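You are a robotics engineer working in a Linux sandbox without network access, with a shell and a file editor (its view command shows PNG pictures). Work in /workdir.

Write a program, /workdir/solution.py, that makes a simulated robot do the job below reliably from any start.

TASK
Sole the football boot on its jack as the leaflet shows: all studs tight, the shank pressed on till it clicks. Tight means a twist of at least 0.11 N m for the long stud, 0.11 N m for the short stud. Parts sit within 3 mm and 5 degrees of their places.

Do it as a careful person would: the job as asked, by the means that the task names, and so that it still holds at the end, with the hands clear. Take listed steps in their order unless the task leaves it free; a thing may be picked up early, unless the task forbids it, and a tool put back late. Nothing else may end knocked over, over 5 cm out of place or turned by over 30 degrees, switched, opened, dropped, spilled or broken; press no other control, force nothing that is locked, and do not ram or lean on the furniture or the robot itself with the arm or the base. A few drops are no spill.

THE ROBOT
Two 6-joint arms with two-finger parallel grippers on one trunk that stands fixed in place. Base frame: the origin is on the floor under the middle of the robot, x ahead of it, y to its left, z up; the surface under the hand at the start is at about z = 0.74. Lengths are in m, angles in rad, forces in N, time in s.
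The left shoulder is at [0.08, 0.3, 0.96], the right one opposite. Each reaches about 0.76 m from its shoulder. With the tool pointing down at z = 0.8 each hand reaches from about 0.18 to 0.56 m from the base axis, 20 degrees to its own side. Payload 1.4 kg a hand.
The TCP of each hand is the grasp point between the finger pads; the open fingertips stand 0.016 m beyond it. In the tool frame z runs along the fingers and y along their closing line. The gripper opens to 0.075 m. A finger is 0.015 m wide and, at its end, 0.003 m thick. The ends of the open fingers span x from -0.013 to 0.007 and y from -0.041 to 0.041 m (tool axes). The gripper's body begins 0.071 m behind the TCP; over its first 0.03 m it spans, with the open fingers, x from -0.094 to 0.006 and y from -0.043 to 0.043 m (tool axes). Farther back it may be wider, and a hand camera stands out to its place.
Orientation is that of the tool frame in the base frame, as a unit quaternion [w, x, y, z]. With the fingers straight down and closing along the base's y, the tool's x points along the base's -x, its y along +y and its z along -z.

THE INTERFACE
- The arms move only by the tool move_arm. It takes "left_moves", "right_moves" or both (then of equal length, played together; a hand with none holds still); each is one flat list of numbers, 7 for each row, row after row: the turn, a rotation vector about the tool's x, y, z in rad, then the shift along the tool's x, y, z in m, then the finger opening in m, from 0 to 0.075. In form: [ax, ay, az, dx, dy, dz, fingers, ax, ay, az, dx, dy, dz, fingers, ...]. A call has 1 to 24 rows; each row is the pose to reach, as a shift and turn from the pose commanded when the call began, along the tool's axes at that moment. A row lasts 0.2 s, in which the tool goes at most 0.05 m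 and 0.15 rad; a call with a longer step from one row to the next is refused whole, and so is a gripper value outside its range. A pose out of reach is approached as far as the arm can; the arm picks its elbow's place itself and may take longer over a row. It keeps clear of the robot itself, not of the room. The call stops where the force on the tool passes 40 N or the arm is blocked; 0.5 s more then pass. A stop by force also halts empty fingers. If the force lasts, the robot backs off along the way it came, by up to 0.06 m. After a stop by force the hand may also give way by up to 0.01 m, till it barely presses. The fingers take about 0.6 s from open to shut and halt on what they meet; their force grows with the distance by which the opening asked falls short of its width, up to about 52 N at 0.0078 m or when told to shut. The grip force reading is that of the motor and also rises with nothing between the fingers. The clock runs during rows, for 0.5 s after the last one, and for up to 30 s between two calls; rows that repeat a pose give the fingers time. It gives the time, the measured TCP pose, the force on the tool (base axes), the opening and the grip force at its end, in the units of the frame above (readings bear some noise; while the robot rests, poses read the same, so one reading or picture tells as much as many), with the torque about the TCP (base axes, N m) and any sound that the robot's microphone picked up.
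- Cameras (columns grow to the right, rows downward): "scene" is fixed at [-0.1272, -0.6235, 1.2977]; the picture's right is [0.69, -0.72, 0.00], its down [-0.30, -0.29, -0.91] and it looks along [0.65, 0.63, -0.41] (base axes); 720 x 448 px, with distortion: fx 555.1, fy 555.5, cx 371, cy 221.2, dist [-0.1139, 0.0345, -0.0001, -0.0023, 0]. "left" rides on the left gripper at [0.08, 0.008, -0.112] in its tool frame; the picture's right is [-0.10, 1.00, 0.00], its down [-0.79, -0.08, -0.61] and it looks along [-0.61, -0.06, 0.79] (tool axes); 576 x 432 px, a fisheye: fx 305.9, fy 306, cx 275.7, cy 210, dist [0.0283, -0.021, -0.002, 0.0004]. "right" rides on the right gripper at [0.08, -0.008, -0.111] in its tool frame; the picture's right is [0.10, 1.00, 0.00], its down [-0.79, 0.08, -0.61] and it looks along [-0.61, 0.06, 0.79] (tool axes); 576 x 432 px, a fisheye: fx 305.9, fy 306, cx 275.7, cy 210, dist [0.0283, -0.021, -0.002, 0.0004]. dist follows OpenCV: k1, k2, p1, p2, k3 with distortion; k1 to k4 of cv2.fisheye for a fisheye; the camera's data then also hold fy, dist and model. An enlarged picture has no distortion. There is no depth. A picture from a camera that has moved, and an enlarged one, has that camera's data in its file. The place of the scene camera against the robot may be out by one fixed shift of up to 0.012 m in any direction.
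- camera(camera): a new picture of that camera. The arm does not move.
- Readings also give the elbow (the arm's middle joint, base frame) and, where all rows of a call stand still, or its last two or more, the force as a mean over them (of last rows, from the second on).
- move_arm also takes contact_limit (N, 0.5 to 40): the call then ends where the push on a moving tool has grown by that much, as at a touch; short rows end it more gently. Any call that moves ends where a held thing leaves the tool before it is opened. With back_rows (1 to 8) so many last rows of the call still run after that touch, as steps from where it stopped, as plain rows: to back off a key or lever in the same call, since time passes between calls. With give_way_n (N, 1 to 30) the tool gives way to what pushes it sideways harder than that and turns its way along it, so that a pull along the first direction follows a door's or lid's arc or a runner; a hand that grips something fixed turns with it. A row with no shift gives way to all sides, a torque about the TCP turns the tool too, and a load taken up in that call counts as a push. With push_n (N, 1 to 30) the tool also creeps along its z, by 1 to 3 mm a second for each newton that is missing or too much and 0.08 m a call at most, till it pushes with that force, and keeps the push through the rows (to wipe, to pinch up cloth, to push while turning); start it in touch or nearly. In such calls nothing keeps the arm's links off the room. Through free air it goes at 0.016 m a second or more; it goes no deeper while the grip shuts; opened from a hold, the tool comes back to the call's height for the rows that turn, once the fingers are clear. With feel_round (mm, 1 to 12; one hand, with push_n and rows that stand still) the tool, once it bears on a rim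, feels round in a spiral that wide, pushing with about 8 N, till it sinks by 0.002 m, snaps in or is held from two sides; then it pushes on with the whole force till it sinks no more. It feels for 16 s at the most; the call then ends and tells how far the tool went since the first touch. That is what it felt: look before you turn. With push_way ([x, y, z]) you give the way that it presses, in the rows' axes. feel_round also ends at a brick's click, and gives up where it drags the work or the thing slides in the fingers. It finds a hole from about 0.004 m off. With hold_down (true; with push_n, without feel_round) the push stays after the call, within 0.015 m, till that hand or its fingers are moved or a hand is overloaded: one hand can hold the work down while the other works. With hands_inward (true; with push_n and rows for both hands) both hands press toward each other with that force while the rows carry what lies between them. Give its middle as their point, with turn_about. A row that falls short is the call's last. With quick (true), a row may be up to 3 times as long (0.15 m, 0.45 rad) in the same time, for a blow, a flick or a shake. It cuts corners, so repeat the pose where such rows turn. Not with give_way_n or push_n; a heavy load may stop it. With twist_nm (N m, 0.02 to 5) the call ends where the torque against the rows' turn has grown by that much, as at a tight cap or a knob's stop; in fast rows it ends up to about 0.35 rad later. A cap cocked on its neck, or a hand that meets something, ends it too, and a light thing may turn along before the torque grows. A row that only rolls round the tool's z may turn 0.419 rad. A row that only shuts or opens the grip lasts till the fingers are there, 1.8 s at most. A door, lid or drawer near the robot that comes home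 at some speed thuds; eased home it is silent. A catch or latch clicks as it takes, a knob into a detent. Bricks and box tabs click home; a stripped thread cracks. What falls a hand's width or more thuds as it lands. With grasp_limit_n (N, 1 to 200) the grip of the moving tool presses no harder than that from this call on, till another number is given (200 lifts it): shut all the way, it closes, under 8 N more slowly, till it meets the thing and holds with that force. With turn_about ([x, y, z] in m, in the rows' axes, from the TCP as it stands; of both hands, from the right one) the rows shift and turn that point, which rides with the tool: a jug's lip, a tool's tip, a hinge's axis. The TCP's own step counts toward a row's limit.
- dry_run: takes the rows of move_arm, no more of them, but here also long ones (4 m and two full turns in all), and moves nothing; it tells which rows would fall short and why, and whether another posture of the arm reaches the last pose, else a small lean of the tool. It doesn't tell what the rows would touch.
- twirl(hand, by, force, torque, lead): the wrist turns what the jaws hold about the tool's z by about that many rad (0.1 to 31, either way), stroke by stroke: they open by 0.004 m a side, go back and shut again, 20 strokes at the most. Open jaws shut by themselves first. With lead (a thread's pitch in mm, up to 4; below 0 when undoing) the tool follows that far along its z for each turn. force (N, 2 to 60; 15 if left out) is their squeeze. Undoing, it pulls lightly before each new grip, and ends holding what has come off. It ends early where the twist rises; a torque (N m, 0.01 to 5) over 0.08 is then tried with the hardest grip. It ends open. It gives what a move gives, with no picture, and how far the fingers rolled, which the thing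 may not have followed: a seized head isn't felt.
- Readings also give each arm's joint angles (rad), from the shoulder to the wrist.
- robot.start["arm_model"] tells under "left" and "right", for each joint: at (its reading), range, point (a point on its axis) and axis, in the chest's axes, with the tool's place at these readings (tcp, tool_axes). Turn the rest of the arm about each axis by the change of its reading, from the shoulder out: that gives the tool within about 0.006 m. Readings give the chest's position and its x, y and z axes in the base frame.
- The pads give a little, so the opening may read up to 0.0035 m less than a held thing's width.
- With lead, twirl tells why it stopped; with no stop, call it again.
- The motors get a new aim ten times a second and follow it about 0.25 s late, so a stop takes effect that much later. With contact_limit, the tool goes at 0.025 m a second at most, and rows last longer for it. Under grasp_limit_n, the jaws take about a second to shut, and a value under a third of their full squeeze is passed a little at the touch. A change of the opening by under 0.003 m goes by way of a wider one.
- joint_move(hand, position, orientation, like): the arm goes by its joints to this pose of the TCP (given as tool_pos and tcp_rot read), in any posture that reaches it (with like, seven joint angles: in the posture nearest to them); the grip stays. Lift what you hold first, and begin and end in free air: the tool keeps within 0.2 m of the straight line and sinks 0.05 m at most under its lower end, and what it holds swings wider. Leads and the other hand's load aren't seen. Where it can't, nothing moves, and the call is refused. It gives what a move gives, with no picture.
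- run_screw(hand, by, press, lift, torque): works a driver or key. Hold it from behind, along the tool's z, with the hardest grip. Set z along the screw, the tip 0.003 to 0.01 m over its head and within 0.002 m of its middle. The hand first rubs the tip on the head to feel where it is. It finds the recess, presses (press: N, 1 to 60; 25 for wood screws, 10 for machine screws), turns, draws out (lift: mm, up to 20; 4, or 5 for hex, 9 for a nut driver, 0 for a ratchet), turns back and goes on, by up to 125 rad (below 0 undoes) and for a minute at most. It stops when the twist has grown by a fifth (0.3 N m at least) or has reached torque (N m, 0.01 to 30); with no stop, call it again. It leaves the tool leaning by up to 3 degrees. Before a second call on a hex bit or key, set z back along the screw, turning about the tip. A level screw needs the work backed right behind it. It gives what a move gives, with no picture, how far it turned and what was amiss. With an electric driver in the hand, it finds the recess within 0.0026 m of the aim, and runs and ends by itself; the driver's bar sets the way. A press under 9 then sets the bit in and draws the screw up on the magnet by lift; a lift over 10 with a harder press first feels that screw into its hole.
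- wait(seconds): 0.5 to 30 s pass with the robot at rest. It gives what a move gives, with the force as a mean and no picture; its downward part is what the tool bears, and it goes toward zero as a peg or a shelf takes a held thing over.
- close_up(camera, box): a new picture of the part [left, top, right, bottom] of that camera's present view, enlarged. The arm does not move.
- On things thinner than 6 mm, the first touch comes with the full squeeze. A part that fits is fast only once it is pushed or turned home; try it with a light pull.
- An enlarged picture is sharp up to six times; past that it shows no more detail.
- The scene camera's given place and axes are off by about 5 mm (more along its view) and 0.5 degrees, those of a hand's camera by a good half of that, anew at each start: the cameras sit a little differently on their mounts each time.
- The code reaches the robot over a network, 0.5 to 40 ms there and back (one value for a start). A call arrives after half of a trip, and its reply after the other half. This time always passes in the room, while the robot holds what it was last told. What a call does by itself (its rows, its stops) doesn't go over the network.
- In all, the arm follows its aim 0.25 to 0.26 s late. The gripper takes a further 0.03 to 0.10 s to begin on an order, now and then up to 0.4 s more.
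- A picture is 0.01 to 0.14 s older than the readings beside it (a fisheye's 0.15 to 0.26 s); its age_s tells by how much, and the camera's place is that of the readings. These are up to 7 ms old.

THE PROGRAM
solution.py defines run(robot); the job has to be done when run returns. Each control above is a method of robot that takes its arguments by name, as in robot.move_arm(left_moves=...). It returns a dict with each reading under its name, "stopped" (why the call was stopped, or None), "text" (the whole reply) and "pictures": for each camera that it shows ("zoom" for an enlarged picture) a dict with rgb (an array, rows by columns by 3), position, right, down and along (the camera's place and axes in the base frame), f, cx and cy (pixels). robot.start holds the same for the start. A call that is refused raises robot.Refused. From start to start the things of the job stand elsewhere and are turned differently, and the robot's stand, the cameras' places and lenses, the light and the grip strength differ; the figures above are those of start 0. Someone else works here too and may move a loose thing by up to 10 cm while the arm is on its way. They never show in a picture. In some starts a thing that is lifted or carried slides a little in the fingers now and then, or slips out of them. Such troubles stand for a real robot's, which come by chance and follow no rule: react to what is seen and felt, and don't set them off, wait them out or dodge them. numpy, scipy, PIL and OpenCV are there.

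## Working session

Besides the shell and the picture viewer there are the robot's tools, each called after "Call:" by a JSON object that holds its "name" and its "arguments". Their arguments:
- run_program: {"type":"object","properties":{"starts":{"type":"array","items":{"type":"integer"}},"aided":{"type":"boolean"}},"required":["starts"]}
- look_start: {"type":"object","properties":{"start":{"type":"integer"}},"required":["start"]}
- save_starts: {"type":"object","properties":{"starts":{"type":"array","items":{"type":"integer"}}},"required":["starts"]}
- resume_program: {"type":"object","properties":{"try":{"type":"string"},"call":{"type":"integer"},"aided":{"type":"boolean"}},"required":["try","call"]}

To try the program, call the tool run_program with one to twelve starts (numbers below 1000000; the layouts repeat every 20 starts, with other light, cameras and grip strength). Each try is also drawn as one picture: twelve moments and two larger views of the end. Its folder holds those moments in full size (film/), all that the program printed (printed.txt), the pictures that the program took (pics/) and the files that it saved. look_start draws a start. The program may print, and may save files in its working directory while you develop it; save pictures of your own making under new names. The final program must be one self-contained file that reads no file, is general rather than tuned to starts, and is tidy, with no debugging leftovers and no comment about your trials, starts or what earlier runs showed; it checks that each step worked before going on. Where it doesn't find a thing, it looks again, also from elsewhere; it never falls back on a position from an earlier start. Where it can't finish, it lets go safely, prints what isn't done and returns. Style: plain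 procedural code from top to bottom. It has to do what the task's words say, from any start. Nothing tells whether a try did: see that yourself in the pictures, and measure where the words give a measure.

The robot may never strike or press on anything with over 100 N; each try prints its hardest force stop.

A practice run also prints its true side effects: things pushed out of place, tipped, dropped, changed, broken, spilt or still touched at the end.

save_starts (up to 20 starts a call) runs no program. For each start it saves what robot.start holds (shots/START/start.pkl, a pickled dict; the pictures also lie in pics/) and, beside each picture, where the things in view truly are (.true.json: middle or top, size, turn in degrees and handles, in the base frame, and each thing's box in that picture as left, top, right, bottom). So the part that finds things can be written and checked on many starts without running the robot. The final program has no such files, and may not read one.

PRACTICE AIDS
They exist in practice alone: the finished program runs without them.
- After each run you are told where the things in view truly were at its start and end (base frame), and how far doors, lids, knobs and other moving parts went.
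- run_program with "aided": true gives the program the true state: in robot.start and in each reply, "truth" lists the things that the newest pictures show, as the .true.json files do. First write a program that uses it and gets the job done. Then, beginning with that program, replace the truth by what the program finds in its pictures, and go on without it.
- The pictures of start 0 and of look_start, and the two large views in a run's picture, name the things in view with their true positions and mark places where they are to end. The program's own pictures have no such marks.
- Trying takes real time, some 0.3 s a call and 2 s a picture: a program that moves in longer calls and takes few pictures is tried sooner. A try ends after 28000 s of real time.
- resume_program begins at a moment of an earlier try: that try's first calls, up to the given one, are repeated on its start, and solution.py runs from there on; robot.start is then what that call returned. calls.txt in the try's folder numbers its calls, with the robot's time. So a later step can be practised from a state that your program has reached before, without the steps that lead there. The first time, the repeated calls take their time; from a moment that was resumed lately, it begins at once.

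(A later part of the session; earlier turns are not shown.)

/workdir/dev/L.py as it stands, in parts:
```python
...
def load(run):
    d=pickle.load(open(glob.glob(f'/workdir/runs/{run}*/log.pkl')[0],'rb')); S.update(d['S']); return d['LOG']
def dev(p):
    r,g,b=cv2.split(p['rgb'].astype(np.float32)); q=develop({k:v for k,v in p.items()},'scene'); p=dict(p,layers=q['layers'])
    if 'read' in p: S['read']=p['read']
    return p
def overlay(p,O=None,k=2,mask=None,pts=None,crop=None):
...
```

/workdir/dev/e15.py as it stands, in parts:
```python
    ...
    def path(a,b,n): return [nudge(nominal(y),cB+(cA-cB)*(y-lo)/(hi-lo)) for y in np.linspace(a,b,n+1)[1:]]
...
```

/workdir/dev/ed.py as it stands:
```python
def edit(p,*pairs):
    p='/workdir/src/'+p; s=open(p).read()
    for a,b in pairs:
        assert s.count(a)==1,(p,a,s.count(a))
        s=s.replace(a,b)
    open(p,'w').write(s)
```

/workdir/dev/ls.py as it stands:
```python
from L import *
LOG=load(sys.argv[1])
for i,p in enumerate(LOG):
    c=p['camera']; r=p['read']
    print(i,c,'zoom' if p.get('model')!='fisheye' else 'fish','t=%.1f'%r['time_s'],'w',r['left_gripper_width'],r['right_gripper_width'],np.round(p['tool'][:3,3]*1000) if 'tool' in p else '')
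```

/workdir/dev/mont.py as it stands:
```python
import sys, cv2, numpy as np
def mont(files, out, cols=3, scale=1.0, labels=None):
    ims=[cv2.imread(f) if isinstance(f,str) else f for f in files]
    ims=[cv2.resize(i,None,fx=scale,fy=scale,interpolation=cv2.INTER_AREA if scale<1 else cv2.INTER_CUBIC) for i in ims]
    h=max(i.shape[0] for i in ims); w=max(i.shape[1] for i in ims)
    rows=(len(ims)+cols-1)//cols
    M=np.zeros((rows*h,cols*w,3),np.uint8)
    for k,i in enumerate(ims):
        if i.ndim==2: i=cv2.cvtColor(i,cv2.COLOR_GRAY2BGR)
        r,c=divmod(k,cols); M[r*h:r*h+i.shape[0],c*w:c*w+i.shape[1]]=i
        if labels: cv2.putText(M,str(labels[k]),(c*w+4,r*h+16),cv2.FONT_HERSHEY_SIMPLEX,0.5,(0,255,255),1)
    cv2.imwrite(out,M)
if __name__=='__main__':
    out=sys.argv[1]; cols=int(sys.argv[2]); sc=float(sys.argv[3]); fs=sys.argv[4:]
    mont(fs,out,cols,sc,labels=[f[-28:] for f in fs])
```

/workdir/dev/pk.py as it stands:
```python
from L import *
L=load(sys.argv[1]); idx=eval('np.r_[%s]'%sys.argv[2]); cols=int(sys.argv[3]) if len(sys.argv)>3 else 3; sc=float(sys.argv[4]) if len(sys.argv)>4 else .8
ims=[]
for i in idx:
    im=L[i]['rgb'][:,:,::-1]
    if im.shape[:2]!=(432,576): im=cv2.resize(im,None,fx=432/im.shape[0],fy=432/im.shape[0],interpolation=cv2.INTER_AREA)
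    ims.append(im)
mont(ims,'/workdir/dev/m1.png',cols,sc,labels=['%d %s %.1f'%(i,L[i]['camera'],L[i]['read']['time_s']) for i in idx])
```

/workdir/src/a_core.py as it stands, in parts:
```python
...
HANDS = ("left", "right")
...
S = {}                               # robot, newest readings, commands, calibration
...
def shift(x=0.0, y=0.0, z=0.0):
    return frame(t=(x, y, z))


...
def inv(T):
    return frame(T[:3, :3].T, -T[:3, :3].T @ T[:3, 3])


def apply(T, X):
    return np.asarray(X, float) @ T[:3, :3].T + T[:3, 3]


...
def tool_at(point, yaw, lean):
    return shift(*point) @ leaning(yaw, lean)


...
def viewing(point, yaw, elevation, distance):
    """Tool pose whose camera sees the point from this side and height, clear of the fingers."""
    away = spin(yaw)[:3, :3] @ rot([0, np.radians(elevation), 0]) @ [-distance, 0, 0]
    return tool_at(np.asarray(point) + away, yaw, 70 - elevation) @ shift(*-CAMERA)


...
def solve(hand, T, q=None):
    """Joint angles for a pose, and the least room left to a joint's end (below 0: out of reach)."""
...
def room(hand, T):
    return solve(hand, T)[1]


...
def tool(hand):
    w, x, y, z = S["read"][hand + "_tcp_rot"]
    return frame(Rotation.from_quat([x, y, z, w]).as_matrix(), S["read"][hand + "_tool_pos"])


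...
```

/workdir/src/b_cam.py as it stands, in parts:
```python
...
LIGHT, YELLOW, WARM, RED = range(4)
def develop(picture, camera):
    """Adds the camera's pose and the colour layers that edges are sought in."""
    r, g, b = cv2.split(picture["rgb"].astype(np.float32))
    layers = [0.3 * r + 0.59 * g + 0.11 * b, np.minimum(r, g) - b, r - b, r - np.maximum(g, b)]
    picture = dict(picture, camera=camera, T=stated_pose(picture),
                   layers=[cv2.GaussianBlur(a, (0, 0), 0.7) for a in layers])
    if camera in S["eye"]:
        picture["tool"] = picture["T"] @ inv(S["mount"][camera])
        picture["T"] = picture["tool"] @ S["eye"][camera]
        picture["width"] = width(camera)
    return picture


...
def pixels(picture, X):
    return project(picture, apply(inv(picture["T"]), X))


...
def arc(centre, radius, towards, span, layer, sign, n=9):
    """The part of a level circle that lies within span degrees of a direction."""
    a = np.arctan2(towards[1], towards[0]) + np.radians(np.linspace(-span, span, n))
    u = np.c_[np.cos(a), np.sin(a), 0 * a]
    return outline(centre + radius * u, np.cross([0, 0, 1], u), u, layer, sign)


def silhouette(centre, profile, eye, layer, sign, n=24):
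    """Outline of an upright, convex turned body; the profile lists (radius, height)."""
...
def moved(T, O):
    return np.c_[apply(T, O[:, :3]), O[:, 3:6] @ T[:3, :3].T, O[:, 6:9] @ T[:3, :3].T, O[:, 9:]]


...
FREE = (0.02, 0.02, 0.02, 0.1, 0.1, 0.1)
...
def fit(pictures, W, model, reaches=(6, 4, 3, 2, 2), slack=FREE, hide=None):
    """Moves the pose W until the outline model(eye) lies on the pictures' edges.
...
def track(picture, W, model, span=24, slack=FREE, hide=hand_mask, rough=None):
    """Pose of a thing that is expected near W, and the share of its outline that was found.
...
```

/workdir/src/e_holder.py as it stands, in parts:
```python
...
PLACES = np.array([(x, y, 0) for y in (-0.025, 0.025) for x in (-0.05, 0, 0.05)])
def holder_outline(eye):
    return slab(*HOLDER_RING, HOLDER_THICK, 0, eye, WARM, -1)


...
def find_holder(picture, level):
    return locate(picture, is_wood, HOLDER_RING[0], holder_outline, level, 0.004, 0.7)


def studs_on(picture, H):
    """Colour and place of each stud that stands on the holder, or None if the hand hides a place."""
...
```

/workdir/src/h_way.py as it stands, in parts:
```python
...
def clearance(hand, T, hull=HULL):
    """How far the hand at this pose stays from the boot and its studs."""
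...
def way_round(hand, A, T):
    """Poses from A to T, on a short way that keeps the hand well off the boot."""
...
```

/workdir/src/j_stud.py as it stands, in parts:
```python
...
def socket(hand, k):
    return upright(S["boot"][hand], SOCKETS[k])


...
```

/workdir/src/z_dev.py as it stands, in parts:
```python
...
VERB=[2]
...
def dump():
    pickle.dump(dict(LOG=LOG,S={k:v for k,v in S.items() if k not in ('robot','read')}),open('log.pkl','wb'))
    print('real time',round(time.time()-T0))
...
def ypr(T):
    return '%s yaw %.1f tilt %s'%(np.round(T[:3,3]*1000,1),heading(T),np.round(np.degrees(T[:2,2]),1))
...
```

View /workdir/dev/m2.png

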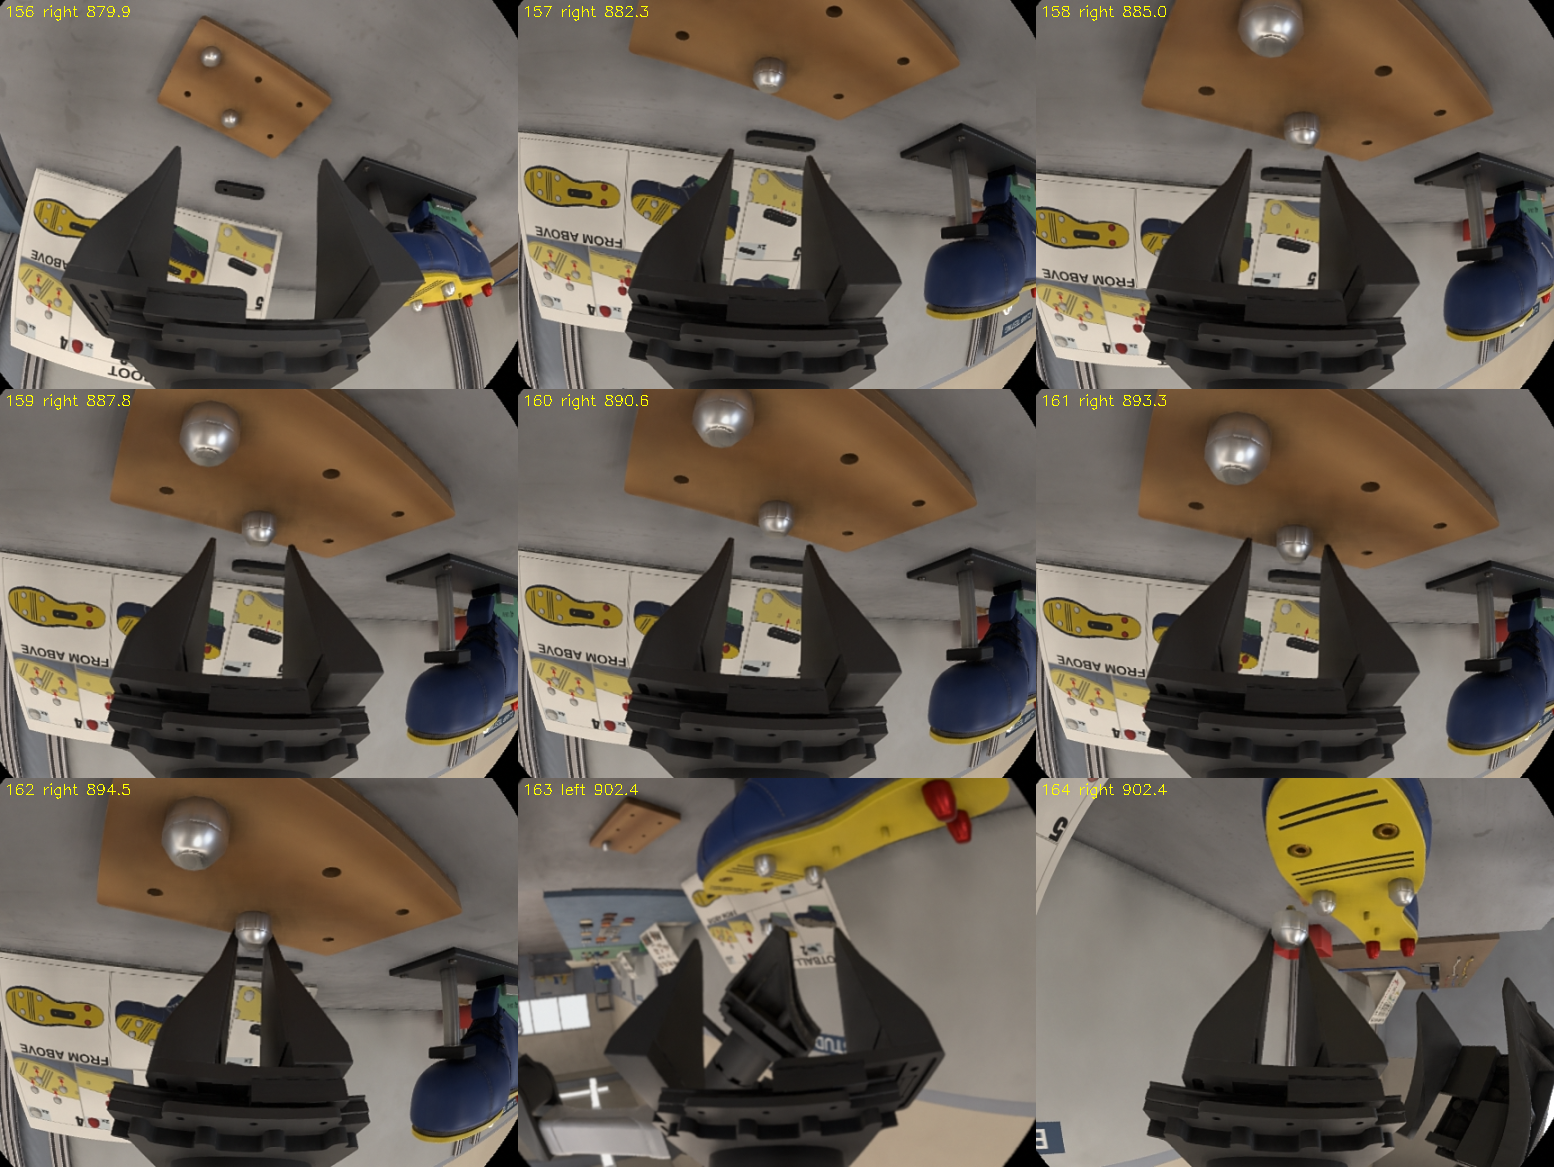

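View /workdir/dev/m1.png

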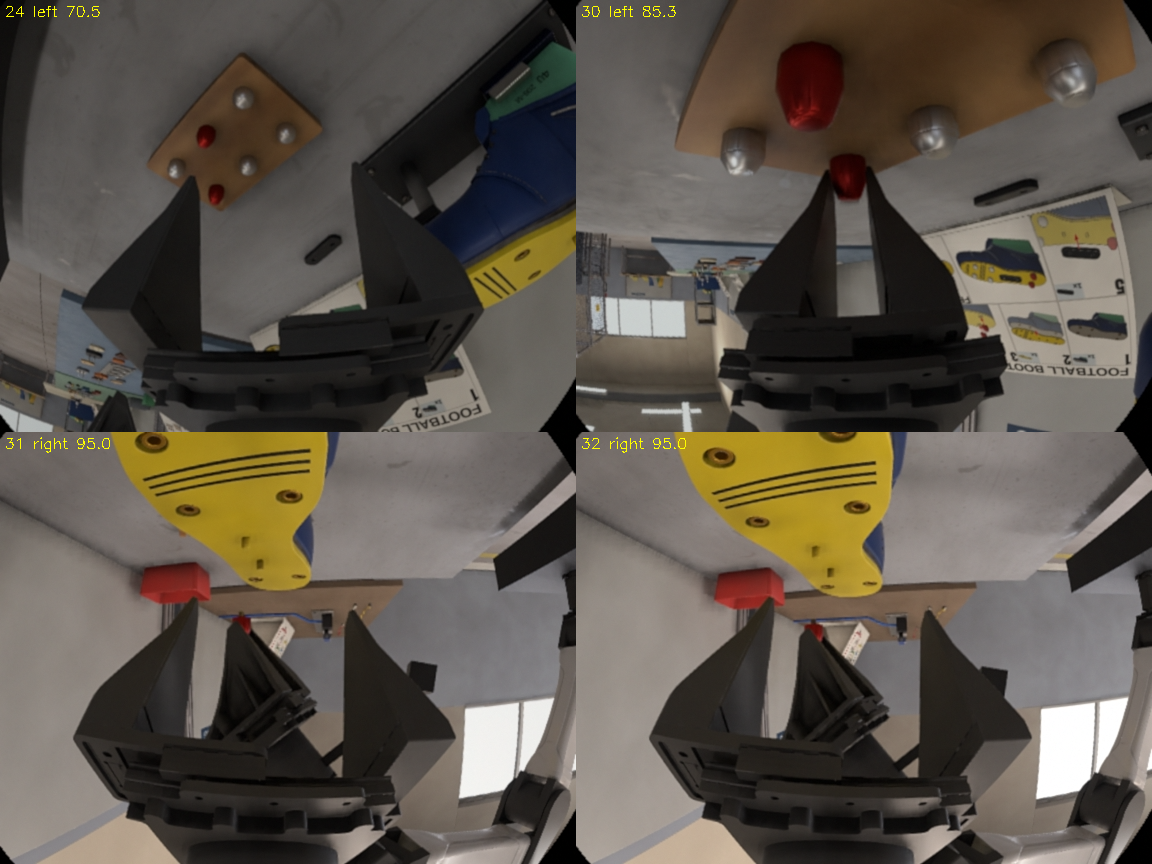

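```bash
cd /workdir/dev; tail -22 ../runs/033_start52/calls.txt; cat > t6.py <<'EOF'
from L import *
L=load('033_start52')
for i in (31,32):
    p=L[i]; S['read']=p['read']
    print(i,ypr(p['tool']),'age',p.get('age_s')); print('  read',ypr(tool('right')),p['read']['right_joint angles']); print('  aim',ypr(p['aim']['right']), solve('right',p['aim']['right']))
print({k:v for k,v in L[31]['read'].items()})
for h in HANDS: print(h,ypr(S['boot'][h]))
A=tool_at((0.36,-0.33,0.97),0,25); T=viewing(socket('right',0)[:3,3],75,18,0.28)
for P in way_round('right',A,T): print(ypr(P),np.round(solve('right',P)[0],2),round(room('right',P),2),round(clearance('right',P),3))
EOF
python t6.py
```

```text
61 81.2 s move_arm
62 81.2 s camera
63 84.0 s move_arm
64 84.1 s camera
65 85.3 s move_arm
66 85.3 s camera
67 87.0 s move_arm
68 91.3 s move_arm
69 95.0 s move_arm
70 95.1 s camera
71 96.1 s camera
72 100.5 s move_arm
73 101.9 s move_arm
74 103.2 s move_arm
75 104.6 s move_arm
76 105.9 s move_arm
77 107.3 s move_arm
78 108.4 s move_arm
79 109.6 s move_arm
80 112.5 s move_arm
81 113.3 s move_arm
82 117.3 s move_arm
31 [ 530.5   73.3 1038.4] yaw -103.4 tilt [13.  44.2] age 0.2
  read [ 530.9   71.8 1036.5] yaw -103.8 tilt [12.9 44.2] [0.55, 0.995, 0.0, 0.319, 1.044, 1.0, -0.524]
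  aim [ 534.    72.4 1021. ] yaw -105.0 tilt [11.7 43.6] (array([ 0.54689792,  1.05417778,  0.35      ,  1.08563866,  0.99560036, -0.5302765 ]), np.float64(-0.045170247908822334))
32 [ 528.3   72.  1020.4] yaw -105.9 tilt [11.6 43.3] age 0.206
  read [ 530.9   71.8 1036.5] yaw -103.8 tilt [12.9 44.2] [0.55, 0.995, 0.0, 0.319, 1.044, 1.0, -0.524]
  aim [ 534.    72.4 1021. ] yaw -105.0 tilt [11.7 43.6] (array([ 0.54689792,  1.05417778,  0.35      ,  1.08563866,  0.99560036, -0.5302765 ]), np.float64(-0.045170247908822334))
{'stopped': None, 'time_s': 95.0, 'left_tool_pos': [0.5653, 0.1731, 0.9824], 'left_tcp_rot': [0.387, -0.098, 0.917, 0.009], 'left_contact_force': [-2.7, 0.5, -1.2], 'left_mean force': [-2.07, 0.17, -0.88], 'left_ft_torque': [0.02, -0.03, 0.05], 'left_gripper_width': 0.0156, 'left_finger_force': 57.4, 'left_joint angles': [0.312, 0.459, 0.0, 1.4, 0.539, 1.881, 0.403], 'left_elbow': [0.1902, 0.26, 1.1952], 'right_tool_pos': [0.5309, 0.0718, 1.0365], 'right_tcp_rot': [0.363, -0.545, 0.708, 0.265], 'right_contact_force': [-3.3, -2.7, -0.1], 'right_mean force': [-2.42, -1.42, -0.43], 'right_ft_torque': [0.04, -0.09, -0.05], 'right_gripper_width': 0.0751, 'right_finger_force': 0.1, 'right_joint angles': [0.55, 0.995, 0.0, 0.319, 1.044, 1.0, -0.524], 'right_elbow': [0.2701, -0.1763, 1.1071], "right joints allow a turn about the tool's z of": [0.0, -1.396], 'chest position': [-0.0, -0.0001, 0.96], 'chest axes': [[1.0, 0.0, 0.0], [0.0, 1.0, 0.0], [0.0, 0.0, 1.0]]}
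left [550.   73.8 930.3] yaw -91.9 tilt [-5.9  2.2]
right [539.9 100.6 932.6] yaw -92.5 tilt [-2.9 -3.6]
[ 373.4 -299.   973.9] yaw -175.0 tilt [25.6  3.7] [-0.02 -0.1   1.97  0.81  1.5  -0.1 ] 0.73 0.21
[ 386.8 -268.1  977.8] yaw -169.9 tilt [26.6  7.5] [ 0.06 -0.07  1.94  0.78  1.47 -0.1 ] 0.75 0.177
[ 400.1 -237.1  981.8] yaw -164.8 tilt [27.2 11.3] [ 0.13 -0.03  1.9   0.75  1.44 -0.11] 0.78 0.165
[ 413.5 -206.2  985.7] yaw -159.6 tilt [27.4 15.2] [ 0.2   0.01  1.85  0.72  1.41 -0.13] 0.81 0.136
[ 426.9 -175.2  989.6] yaw -154.3 tilt [27.2 19. ] [ 0.26  0.07  1.79  0.7   1.37 -0.16] 0.84 0.112
[ 440.3 -144.3  993.5] yaw -148.9 tilt [26.6 22.7] [ 0.31  0.13  1.71  0.67  1.33 -0.19] 0.86 0.102
[ 453.7 -113.3  997.5] yaw -143.4 tilt [25.5 26.4] [ 0.36  0.21  1.63  0.66  1.29 -0.22] 0.88 0.076
[ 467.1  -82.4 1001.4] yaw -137.6 tilt [24.1 29.8] [ 0.4   0.28  1.53  0.65  1.25 -0.26] 0.88 0.048
[ 480.4  -51.4 1005.3] yaw -131.7 tilt [22.3 33.1] [ 0.44  0.37  1.41  0.66  1.2  -0.31] 0.87 0.047
[ 493.8  -20.5 1009.2] yaw -125.5 tilt [20.1 36.2] [ 0.47  0.48  1.27  0.69  1.15 -0.36] 0.85 0.049
[ 507.2   10.5 1013.1] yaw -119.0 tilt [17.6 39. ] [ 0.5   0.59  1.09  0.73  1.1  -0.41] 0.74 0.05
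[ 520.6   41.4 1017.1] yaw -112.2 tilt [14.8 41.5] [ 0.52  0.75  0.83  0.82  1.05 -0.47] 0.48 0.052
[ 534.    72.4 1021. ] yaw -105.0 tilt [11.7 43.6] [ 0.55  1.05  0.35  1.09  1.   -0.53] -0.05 0.055
```

```bash
cd /workdir/dev; cat > t7.py <<'EOF'
from L import *
VERB[0]=0
L=load('033_start48')
p=dev(L[156]); H=find_holder(p,0.754); print(ypr(H))
ims=[]
for i in range(157,163):
    p=dev(L[i]); H0=H
    H,share=track(p,H,holder_outline)
    _,_,sp=fit([p],H,holder_outline,(2,),FREE,hand_mask)
    print(i,ypr(H),round(share,2),np.round(np.sqrt(np.diag(sp))*1000,1))
    O=moved(H,holder_outline(apply(inv(H),p['T'][:3,3])))
    ims.append(overlay(p,O,k=1.3,pts=pixels(p,apply(H,PLACES))))
mont(ims,'m1.png',2,1)
EOF
python t7.py
```

```text
 locate holder_outline [ 468.4 -209.5  760. ] yaw 75.2 tilt [-2.9 -0.4] 0.83 1.0 0.0005520170242510738
[ 468.4 -209.5  760. ] yaw 75.2 tilt [-2.9 -0.4]
157 [ 467.8 -216.9  761.6] yaw 79.3 tilt [-0.6 -3.3] 0.83 [ 0.6  0.6  0.2  7.2  7.  12.1]
158 [ 464.1 -213.7  761. ] yaw 75.1 tilt [-2.3 -0.1] 0.85 [0.2 0.2 0.2 3.6 3.1 4.2]
159 [ 466.4 -213.9  762.1] yaw 74.8 tilt [-1.  -0.2] 0.78 [0.1 0.2 0.2 3.6 2.9 3.2]
160 [ 465.5 -213.5  761.6] yaw 74.8 tilt [-1.2 -0.2] 0.8 [0.1 0.2 0.2 3.4 3.1 3.9]
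161 [ 466.3 -214.   761.6] yaw 74.6 tilt [-1.2 -0.1] 0.79 [0.1 0.2 0.2 3.4 2.8 2.9]
162 [ 465.8 -214.9  761.8] yaw 74.3 tilt [-1.2 -0.1] 0.8 [0.1 0.2 0.2 3.  2.5 3. ]
```

View /workdir/dev/m1.png

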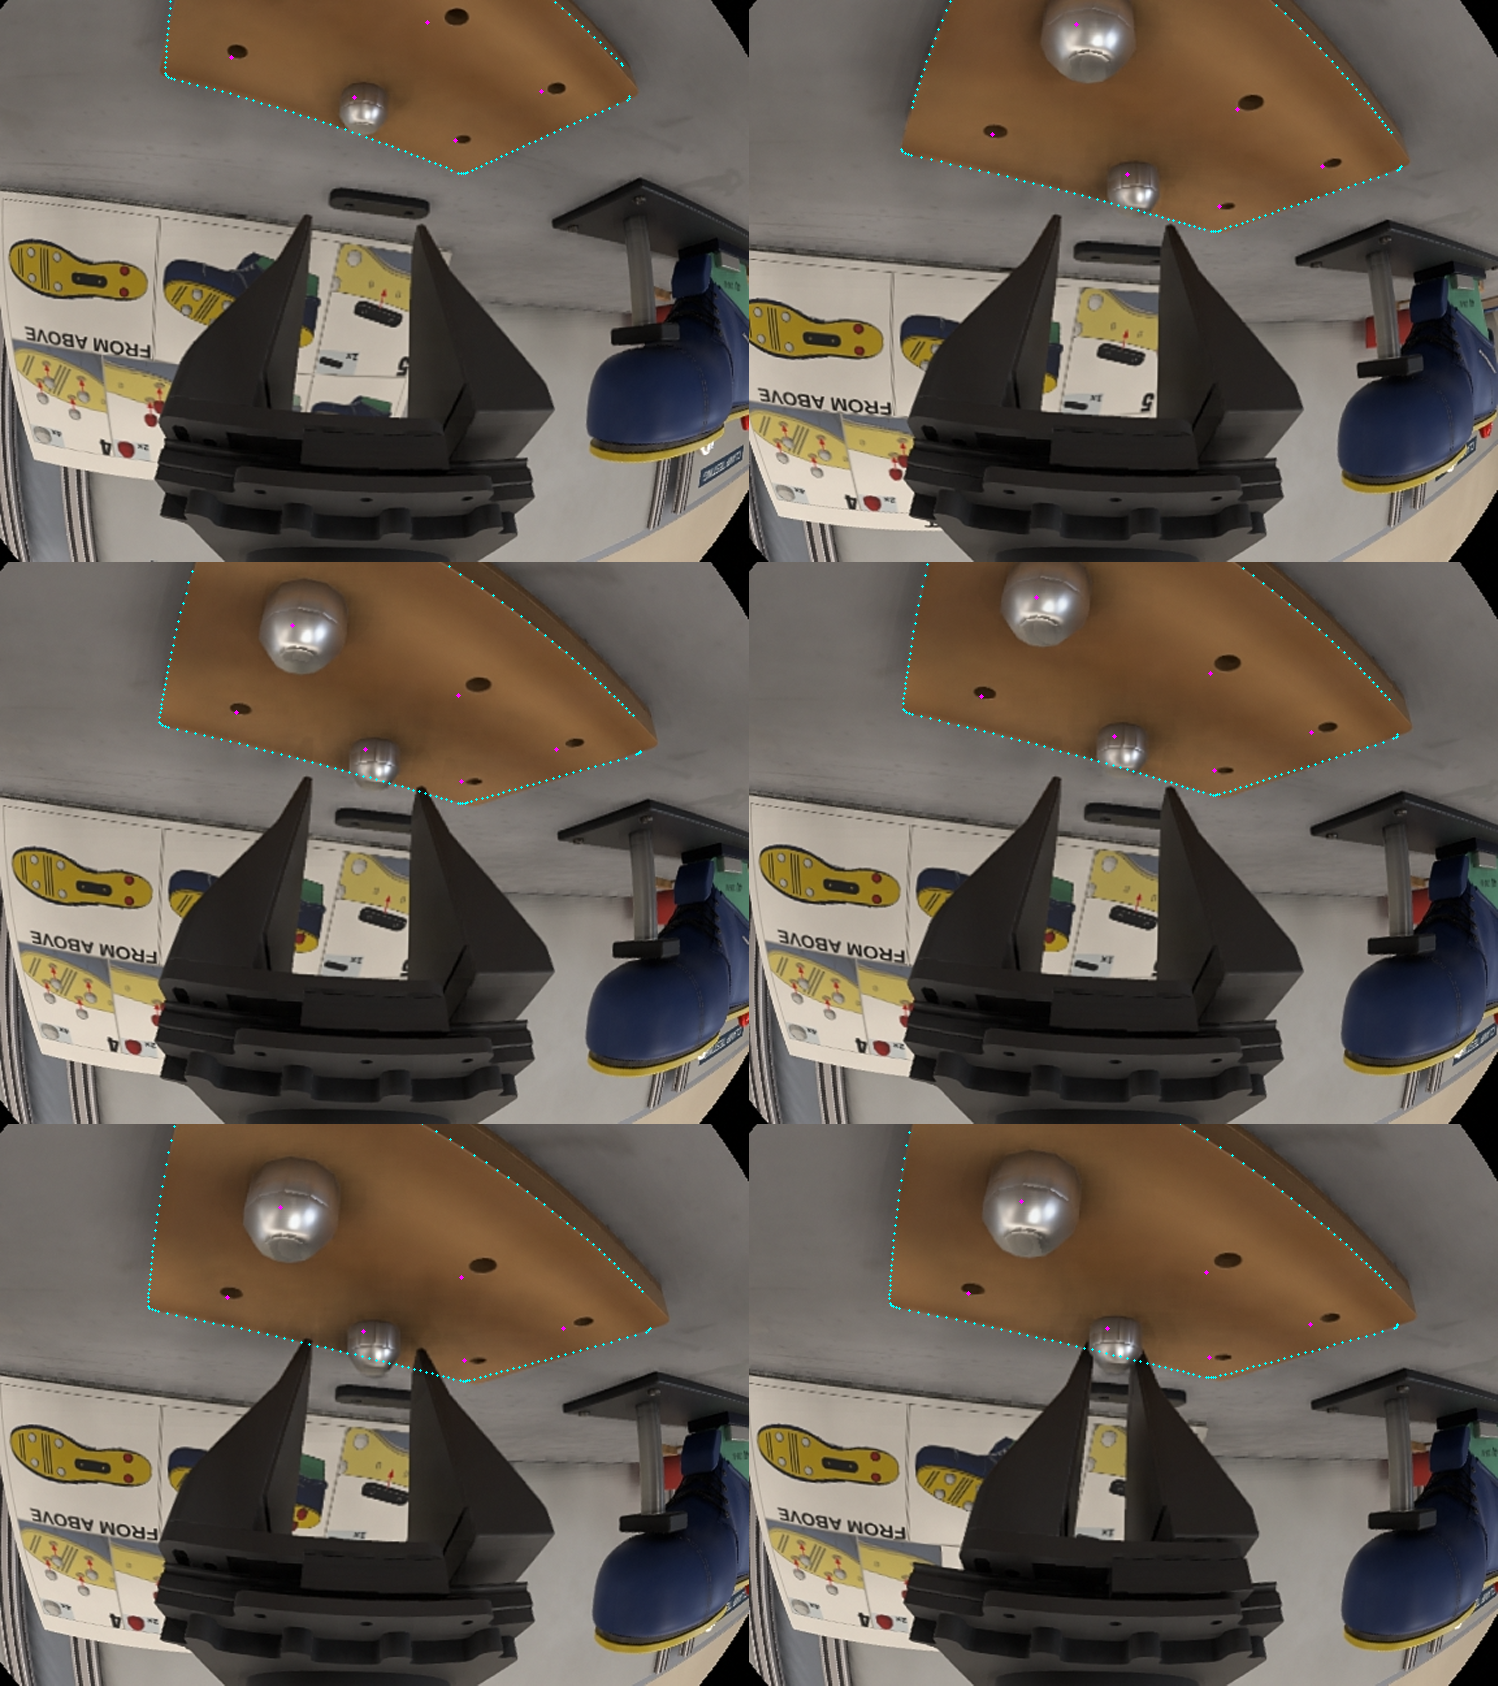

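```bash
cd /workdir/dev; cat > hp.py <<'EOF'
# collects the holder pick sequences of all full runs
from L import *
VERB[0]=0
import os
out=[]
for d in sorted(glob.glob('/workdir/runs/02[4-7]_*')+glob.glob('/workdir/runs/03[3-9]_*')+glob.glob('/workdir/runs/0[4-9]*')):
    if not os.path.exists(d+'/log.pkl'): continue
    L=load(os.path.basename(d))
    for i,p in enumerate(L[:-1]):
        if 'tool' not in p or 'tool' not in L[i+1]: continue
        q=L[i+1]
        if p['width']>0.07 and q['camera']==p['camera'] and abs(q['width']-0.038)<0.003 and q['tool'][2,3]<0.87 and p.get('model')=='fisheye':
            j=i+1
            while j<len(L) and L[j]['camera']==p['camera'] and L[j]['tool'][2,3]<0.87 and L[j]['width']<0.045: j+=1
            out.append((os.path.basename(d),i,L[i:j]))
pickle.dump(out,open('picks.pkl','wb')); print(len(out),[ (a,b,len(c)) for a,b,c in out])
EOF
python hp.py; grep -n "WARM" ../src/*.py
```

```text
43 [('026_start2', 23, 7), ('026_start2', 30, 7), ('026_start2', 56, 4), ('026_start4', 22, 7), ('026_start4', 48, 4), ('027_start2', 18, 5), ('027_start2', 23, 6), ('027_start2', 44, 5), ('027_start2', 77, 6), ('027_start2', 99, 6), ('027_start2', 123, 5), ('027_start2', 143, 5), ('027_start3', 21, 5), ('027_start3', 40, 6), ('027_start3', 60, 6), ('027_start3', 80, 5), ('027_start3', 100, 5), ('027_start3', 120, 5), ('027_start4', 18, 6), ('027_start4', 40, 5), ('027_start4', 87, 5), ('027_start4', 115, 5), ('027_start4', 138, 5), ('027_start4', 162, 5), ('033_start41', 22, 5), ('033_start41', 41, 6), ('033_start41', 81, 8), ('033_start41', 106, 5), ('033_start41', 126, 5), ('033_start41', 147, 5), ('033_start45', 26, 6), ('033_start45', 45, 5), ('033_start45', 77, 6), ('033_start45', 108, 7), ('033_start45', 133, 5), ('033_start45', 153, 5), ('033_start48',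 20, 6), ('033_start48', 70, 7), ('033_start48', 103, 6), ('033_start48', 109, 6), ('033_start48', 129, 6), ('033_start48', 156, 7), ('033_start52', 24, 7)]
../src/b_cam.py:37:LIGHT, YELLOW, WARM, RED = range(4)
../src/e_holder.py:27:    return slab(*HOLDER_RING, HOLDER_THICK, 0, eye, WARM, -1)
```

```bash
cd /workdir/dev; cat > t8.py <<'EOF'
from L import *
VERB[0]=0
L=load('033_start48')
p=dev(L[156]); H=find_holder(p,0.754)
p=dev(L[161])
H,sh,_=fit([p],H@shift(0.004,0.003,0),holder_outline,(6,4,3,2,2),FREE,hand_mask); print(ypr(H),sh)
r,g,b=cv2.split(p['rgb'].astype(np.float32))
a=cv2.GaussianBlur(r-b,(0,0),.7); c=150*a/(cv2.GaussianBlur(r,(0,0),.7)+10)
im=[np.dstack([np.clip(x*2.2+30,0,255).astype(np.uint8)]*3) for x in (a,c)]
L=load('033_start52'); p2=dev(L[29]); r,g,b=cv2.split(p2['rgb'].astype(np.float32))
a=cv2.GaussianBlur(r-b,(0,0),.7); c=150*a/(cv2.GaussianBlur(r,(0,0),.7)+10)
im+=[np.dstack([np.clip(x*1.6+30,0,255).astype(np.uint8)]*3) for x in (a,c)]
mont(im,'m1.png',2,1.2)
EOF
python t8.py
```

```text
 locate holder_outline [ 468.4 -209.5  760. ] yaw 75.2 tilt [-2.9 -0.4] 0.83 1.0 0.0005520170242510738
[ 470.8 -205.8  759.2] yaw 75.0 tilt [-3.2  0.2] 0.75
```

View /workdir/dev/m1.png

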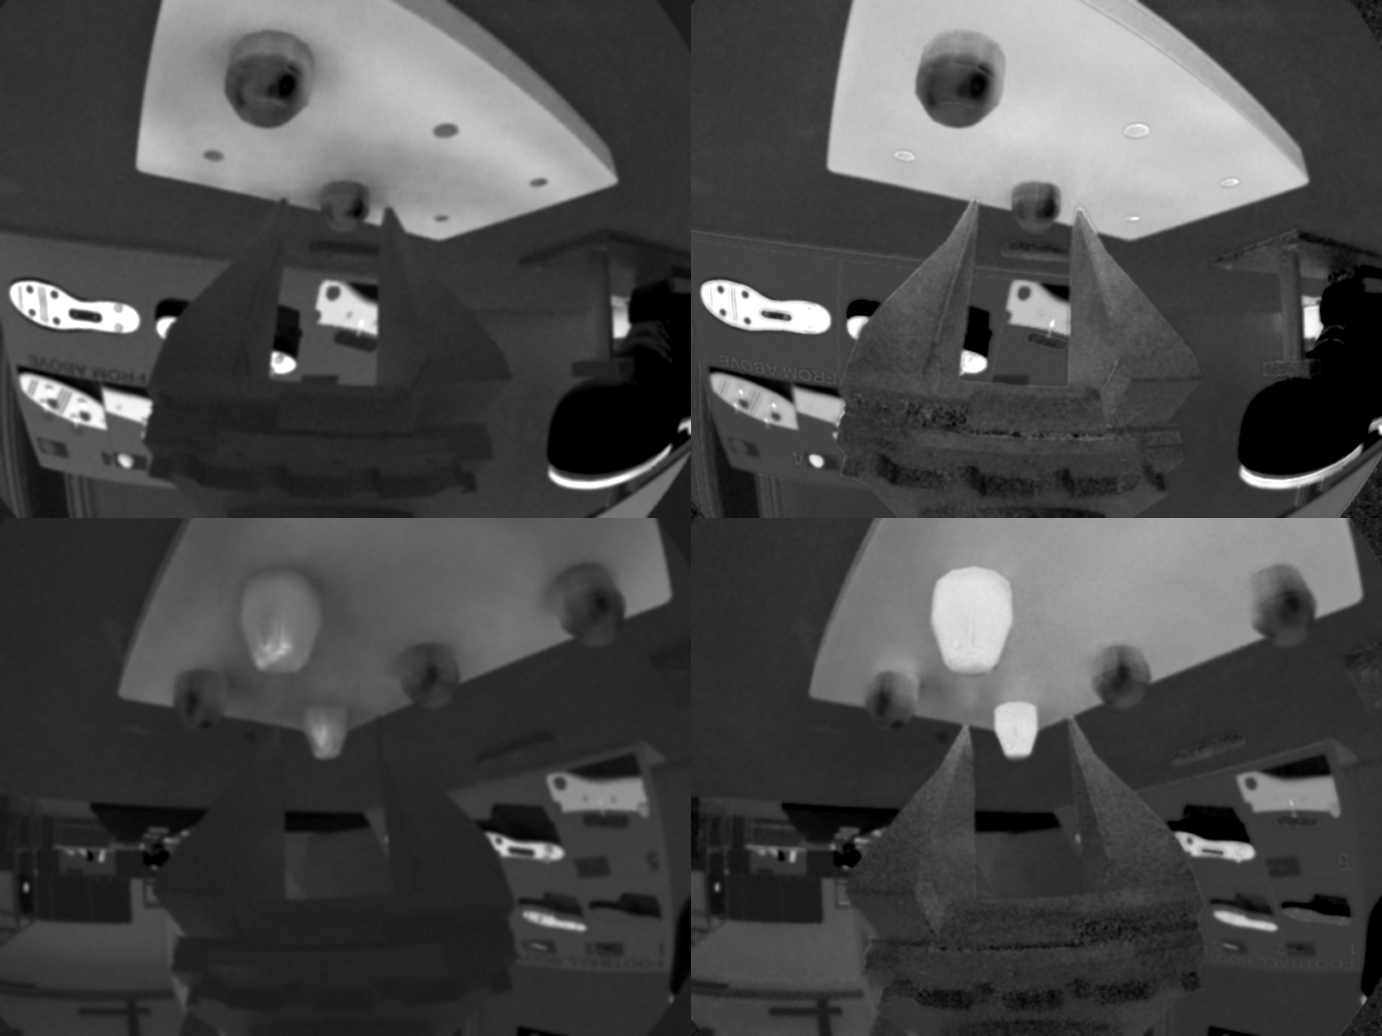

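```bash
cd /workdir/dev; cat > /tmp/e.py <<'EOF'
from ed import edit
edit('b_cam.py',("np.minimum(r, g) - b, r - b, r - np.maximum(g, b)]","np.minimum(r, g) - b, 150 * (r - b) / (r + 12), r - np.maximum(g, b)]"))
EOF
PYTHONPATH=. python /tmp/e.py; cat > t9.py <<'EOF'
from L import *
VERB[0]=0
P=pickle.load(open('picks.pkl','rb'))
import io,contextlib
ims=[]
PROF={'red':np.array([(8,0),(9,4),(8.6,8),(5,18),(3.5,19)])*1e-3,'silver':np.array([(8,0),(9,3.5),(8.6,7),(5,14),(3.5,15)])*1e-3}
for n in (42,41,36,24,30,12):
    run,i,seq=P[n]; load(run)
    p=dev(seq[0]); H=find_holder(p,0.754); st=studs_on(p,H); st=[(c,apply(inv(H),X)) for c,X in st]
    for q in seq[1:-1]:
        p=dev(q); H,share=track(p,H,holder_outline); print(run,ypr(H),round(share,2))
    eye=apply(inv(H),p['T'][:3,3])
    O=moved(H,np.vstack([holder_outline(eye)]+[silhouette(X,PROF[c],eye,WARM,1) for c,X in st]+[arc(X,0.0027,eye,180,LIGHT,1,12) for X in PLACES if min(np.linalg.norm(X-Y) for c,Y in st)>.01]))
    ims.append(overlay(p,O,k=2.2,crop=(np.array([288,100]),(180,100))))
mont(ims,'m1.png',2,1)
EOF
python t9.py
```

```text
 locate holder_outline [ 369.6 -127.9  770.2] yaw 80.5 tilt [-3.3  4.5] 0.61 1.0 0.0005764655340374856
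033_start52 [ 362.7 -120.7  770.6] yaw 81.3 tilt [-4.5  4.6] 0.94
033_start52 [ 362.5 -116.6  771.5] yaw 81.2 tilt [-3.9  5. ] 0.77
033_start52 [ 363.8 -116.   771.6] yaw 80.9 tilt [-3.7  5.2] 0.82
033_start52 [ 361.7 -115.2  771.9] yaw 81.0 tilt [-3.9  5.1] 0.75
033_start52 [ 362.1 -115.4  771.7] yaw 81.0 tilt [-3.9  5.1] 0.75
 locate holder_outline [ 467.9 -209.8  761. ] yaw 75.3 tilt [-2.9 -0.5] 0.83 1.0 0.0005830007614656515
033_start48 [ 461.6 -212.5  763.2] yaw 75.0 tilt [-3.3  0.3] 1.0
033_start48 [ 459.7 -212.6  761.8] yaw 74.8 tilt [-3.5  0.6] 0.95
033_start48 [ 459.3 -211.9  763. ] yaw 74.8 tilt [-3.3  0.4] 0.96
033_start48 [ 459.5 -211.6  762.5] yaw 74.7 tilt [-3.3  0.4] 0.96
033_start48 [ 458.9 -211.9  762.4] yaw 74.8 tilt [-3.4  0.4] 0.96
 locate holder_outline [ 472.4 -225.2  751.4] yaw 67.2 tilt [ 1.3 -0.2] 0.79 0.93 0.0005579985451947548
033_start48 [ 472.4 -225.6  754.4] yaw 67.4 tilt [ 1.4 -0.3] 0.84
033_start48 [ 473.1 -226.3  754.9] yaw 67.4 tilt [ 1.2 -0.3] 0.85
033_start48 [ 474.3 -228.1  754. ] yaw 66.5 tilt [1.  0.4] 0.68
033_start48 [ 473.  -226.2  754.7] yaw 67.7 tilt [ 1.2 -0.5] 0.76
 locate holder_outline [ 510.9 -187.5  747.1] yaw 92.9 tilt [ 2.7 -0.9] 0.73 0.95 0.0005239536875766786
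033_start41 [ 512.1 -191.8  749.9] yaw 93.0 tilt [ 2.9 -0.7] 0.83
033_start41 [ 512.6 -192.8  750.3] yaw 93.0 tilt [ 2.7 -0.7] 0.81
033_start41 [ 513.2 -193.1  750.2] yaw 93.0 tilt [ 2.7 -0.7] 0.83
 locate holder_outline [ 482.9 -223.   737.1] yaw -177.2 tilt [-2.8  1.5] 0.54 0.44 0.005603038185671798
033_start45 [ 475.3 -221.7  767.9] yaw 91.7 tilt [-1.6  2.7] 0.83
033_start45 [ 474.6 -219.9  767.8] yaw 91.9 tilt [-1.9  2.6] 0.82
033_start45 [ 474.5 -220.3  768.1] yaw 91.9 tilt [-1.8  2.7] 0.82
033_start45 [ 474.  -219.6  767.9] yaw 91.9 tilt [-1.8  2.6] 0.86
 locate holder_outline [ 426.5 -163.6  756.4] yaw 91.1 tilt [-1.3 -1.2] 0.78 0.98 0.0004924501180132226
027_start3 [ 426.1 -165.6  758.1] yaw 91.9 tilt [-1.5 -1.1] 0.87
027_start3 [ 425.  -167.   758.4] yaw 92.0 tilt [-1.6 -1. ] 0.8
027_start3 [ 424.6 -167.1  758.4] yaw 92.0 tilt [-1.5 -1. ] 0.8
```

View /workdir/dev/m1.png

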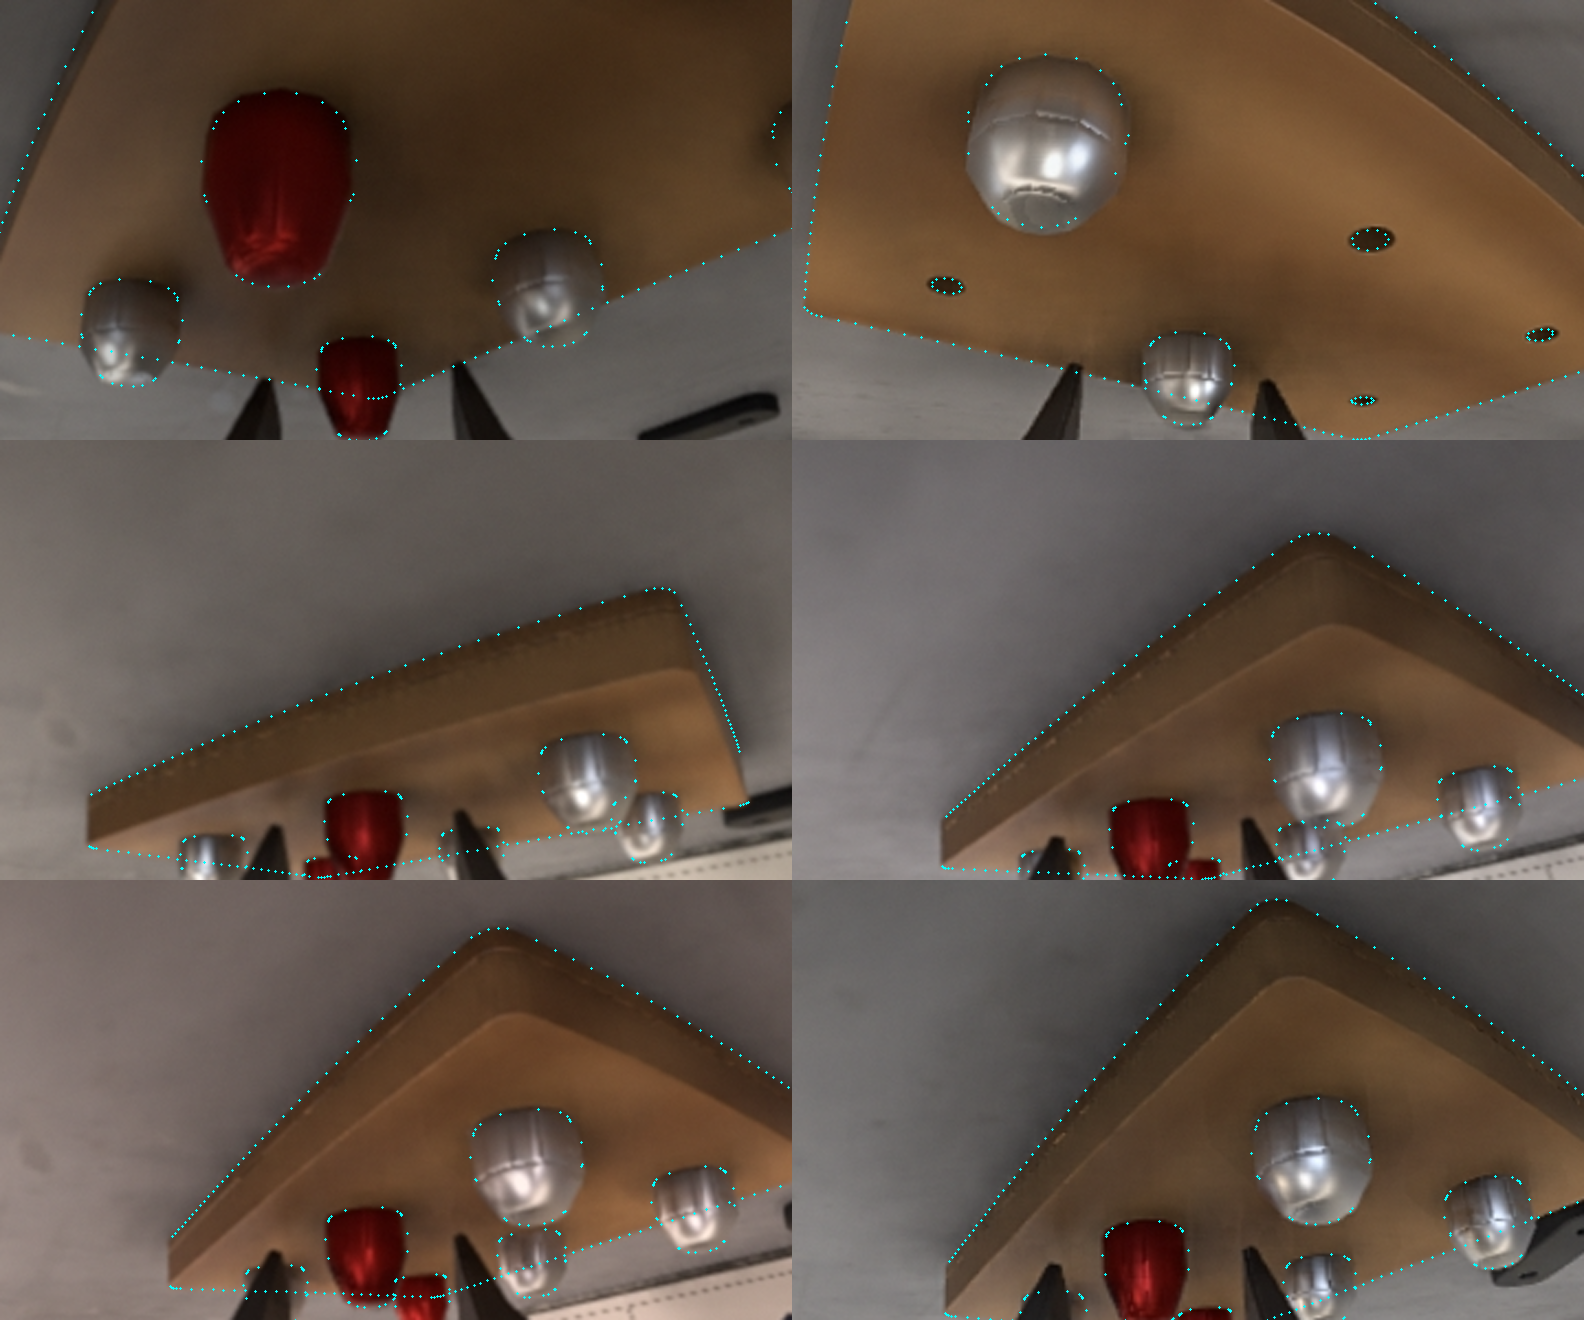

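```bash
cd /workdir/dev; python ls.py 033_start48 | sed -n '103,116p'; python pk.py 033_start48 103:110,114,115 3 0.9; grep -n "" ../runs/033_start48/calls.txt | sed -n '266,284p'
```

```text
102 left fish t=494.2 w 0.0383 0.0749 [518. 182. 926.]
103 left fish t=513.3 w 0.0744 0.0749 [ 420. -140.  879.]
104 left fish t=516.3 w 0.0376 0.0749 [ 461. -168.  811.]
105 left fish t=519.0 w 0.0376 0.0749 [ 468. -171.  784.]
106 left fish t=521.7 w 0.0376 0.0749 [ 467. -173.  774.]
107 left fish t=524.5 w 0.0376 0.0749 [ 467. -175.  774.]
108 left fish t=527.4 w 0.0376 0.0749 [ 466. -175.  772.]
109 left fish t=532.7 w 0.0749 0.0749 [ 412. -151.  865.]
110 left fish t=535.4 w 0.038 0.0749 [ 448. -164.  813.]
111 left fish t=538.1 w 0.038 0.0749 [ 454. -164.  783.]
112 left fish t=540.9 w 0.038 0.0749 [ 451. -159.  786.]
113 left fish t=543.6 w 0.038 0.0749 [ 450. -158.  771.]
114 left fish t=545.0 w 0.0158 0.0749 [ 450. -158.  771.]
115 right fish t=553.5 w 0.0158 0.0749 [ 541.  -58. 1011.]
266:266 513.3 s move_arm
267:267 513.3 s camera
268:268 516.3 s move_arm
269:269 516.4 s camera
270:270 519.0 s move_arm
271:271 519.0 s camera
272:272 521.7 s move_arm
273:273 521.7 s camera
274:274 524.5 s move_arm
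275:275 524.6 s camera
276:276 527.4 s move_arm
277:277 527.4 s camera
278:278 528.6 s move_arm
279:279 529.8 s move_arm
280:280 530.9 s move_arm
281:281 532.7 s move_arm
282:282 532.7 s camera
283:283 535.4 s move_arm
284:284 535.5 s camera
```

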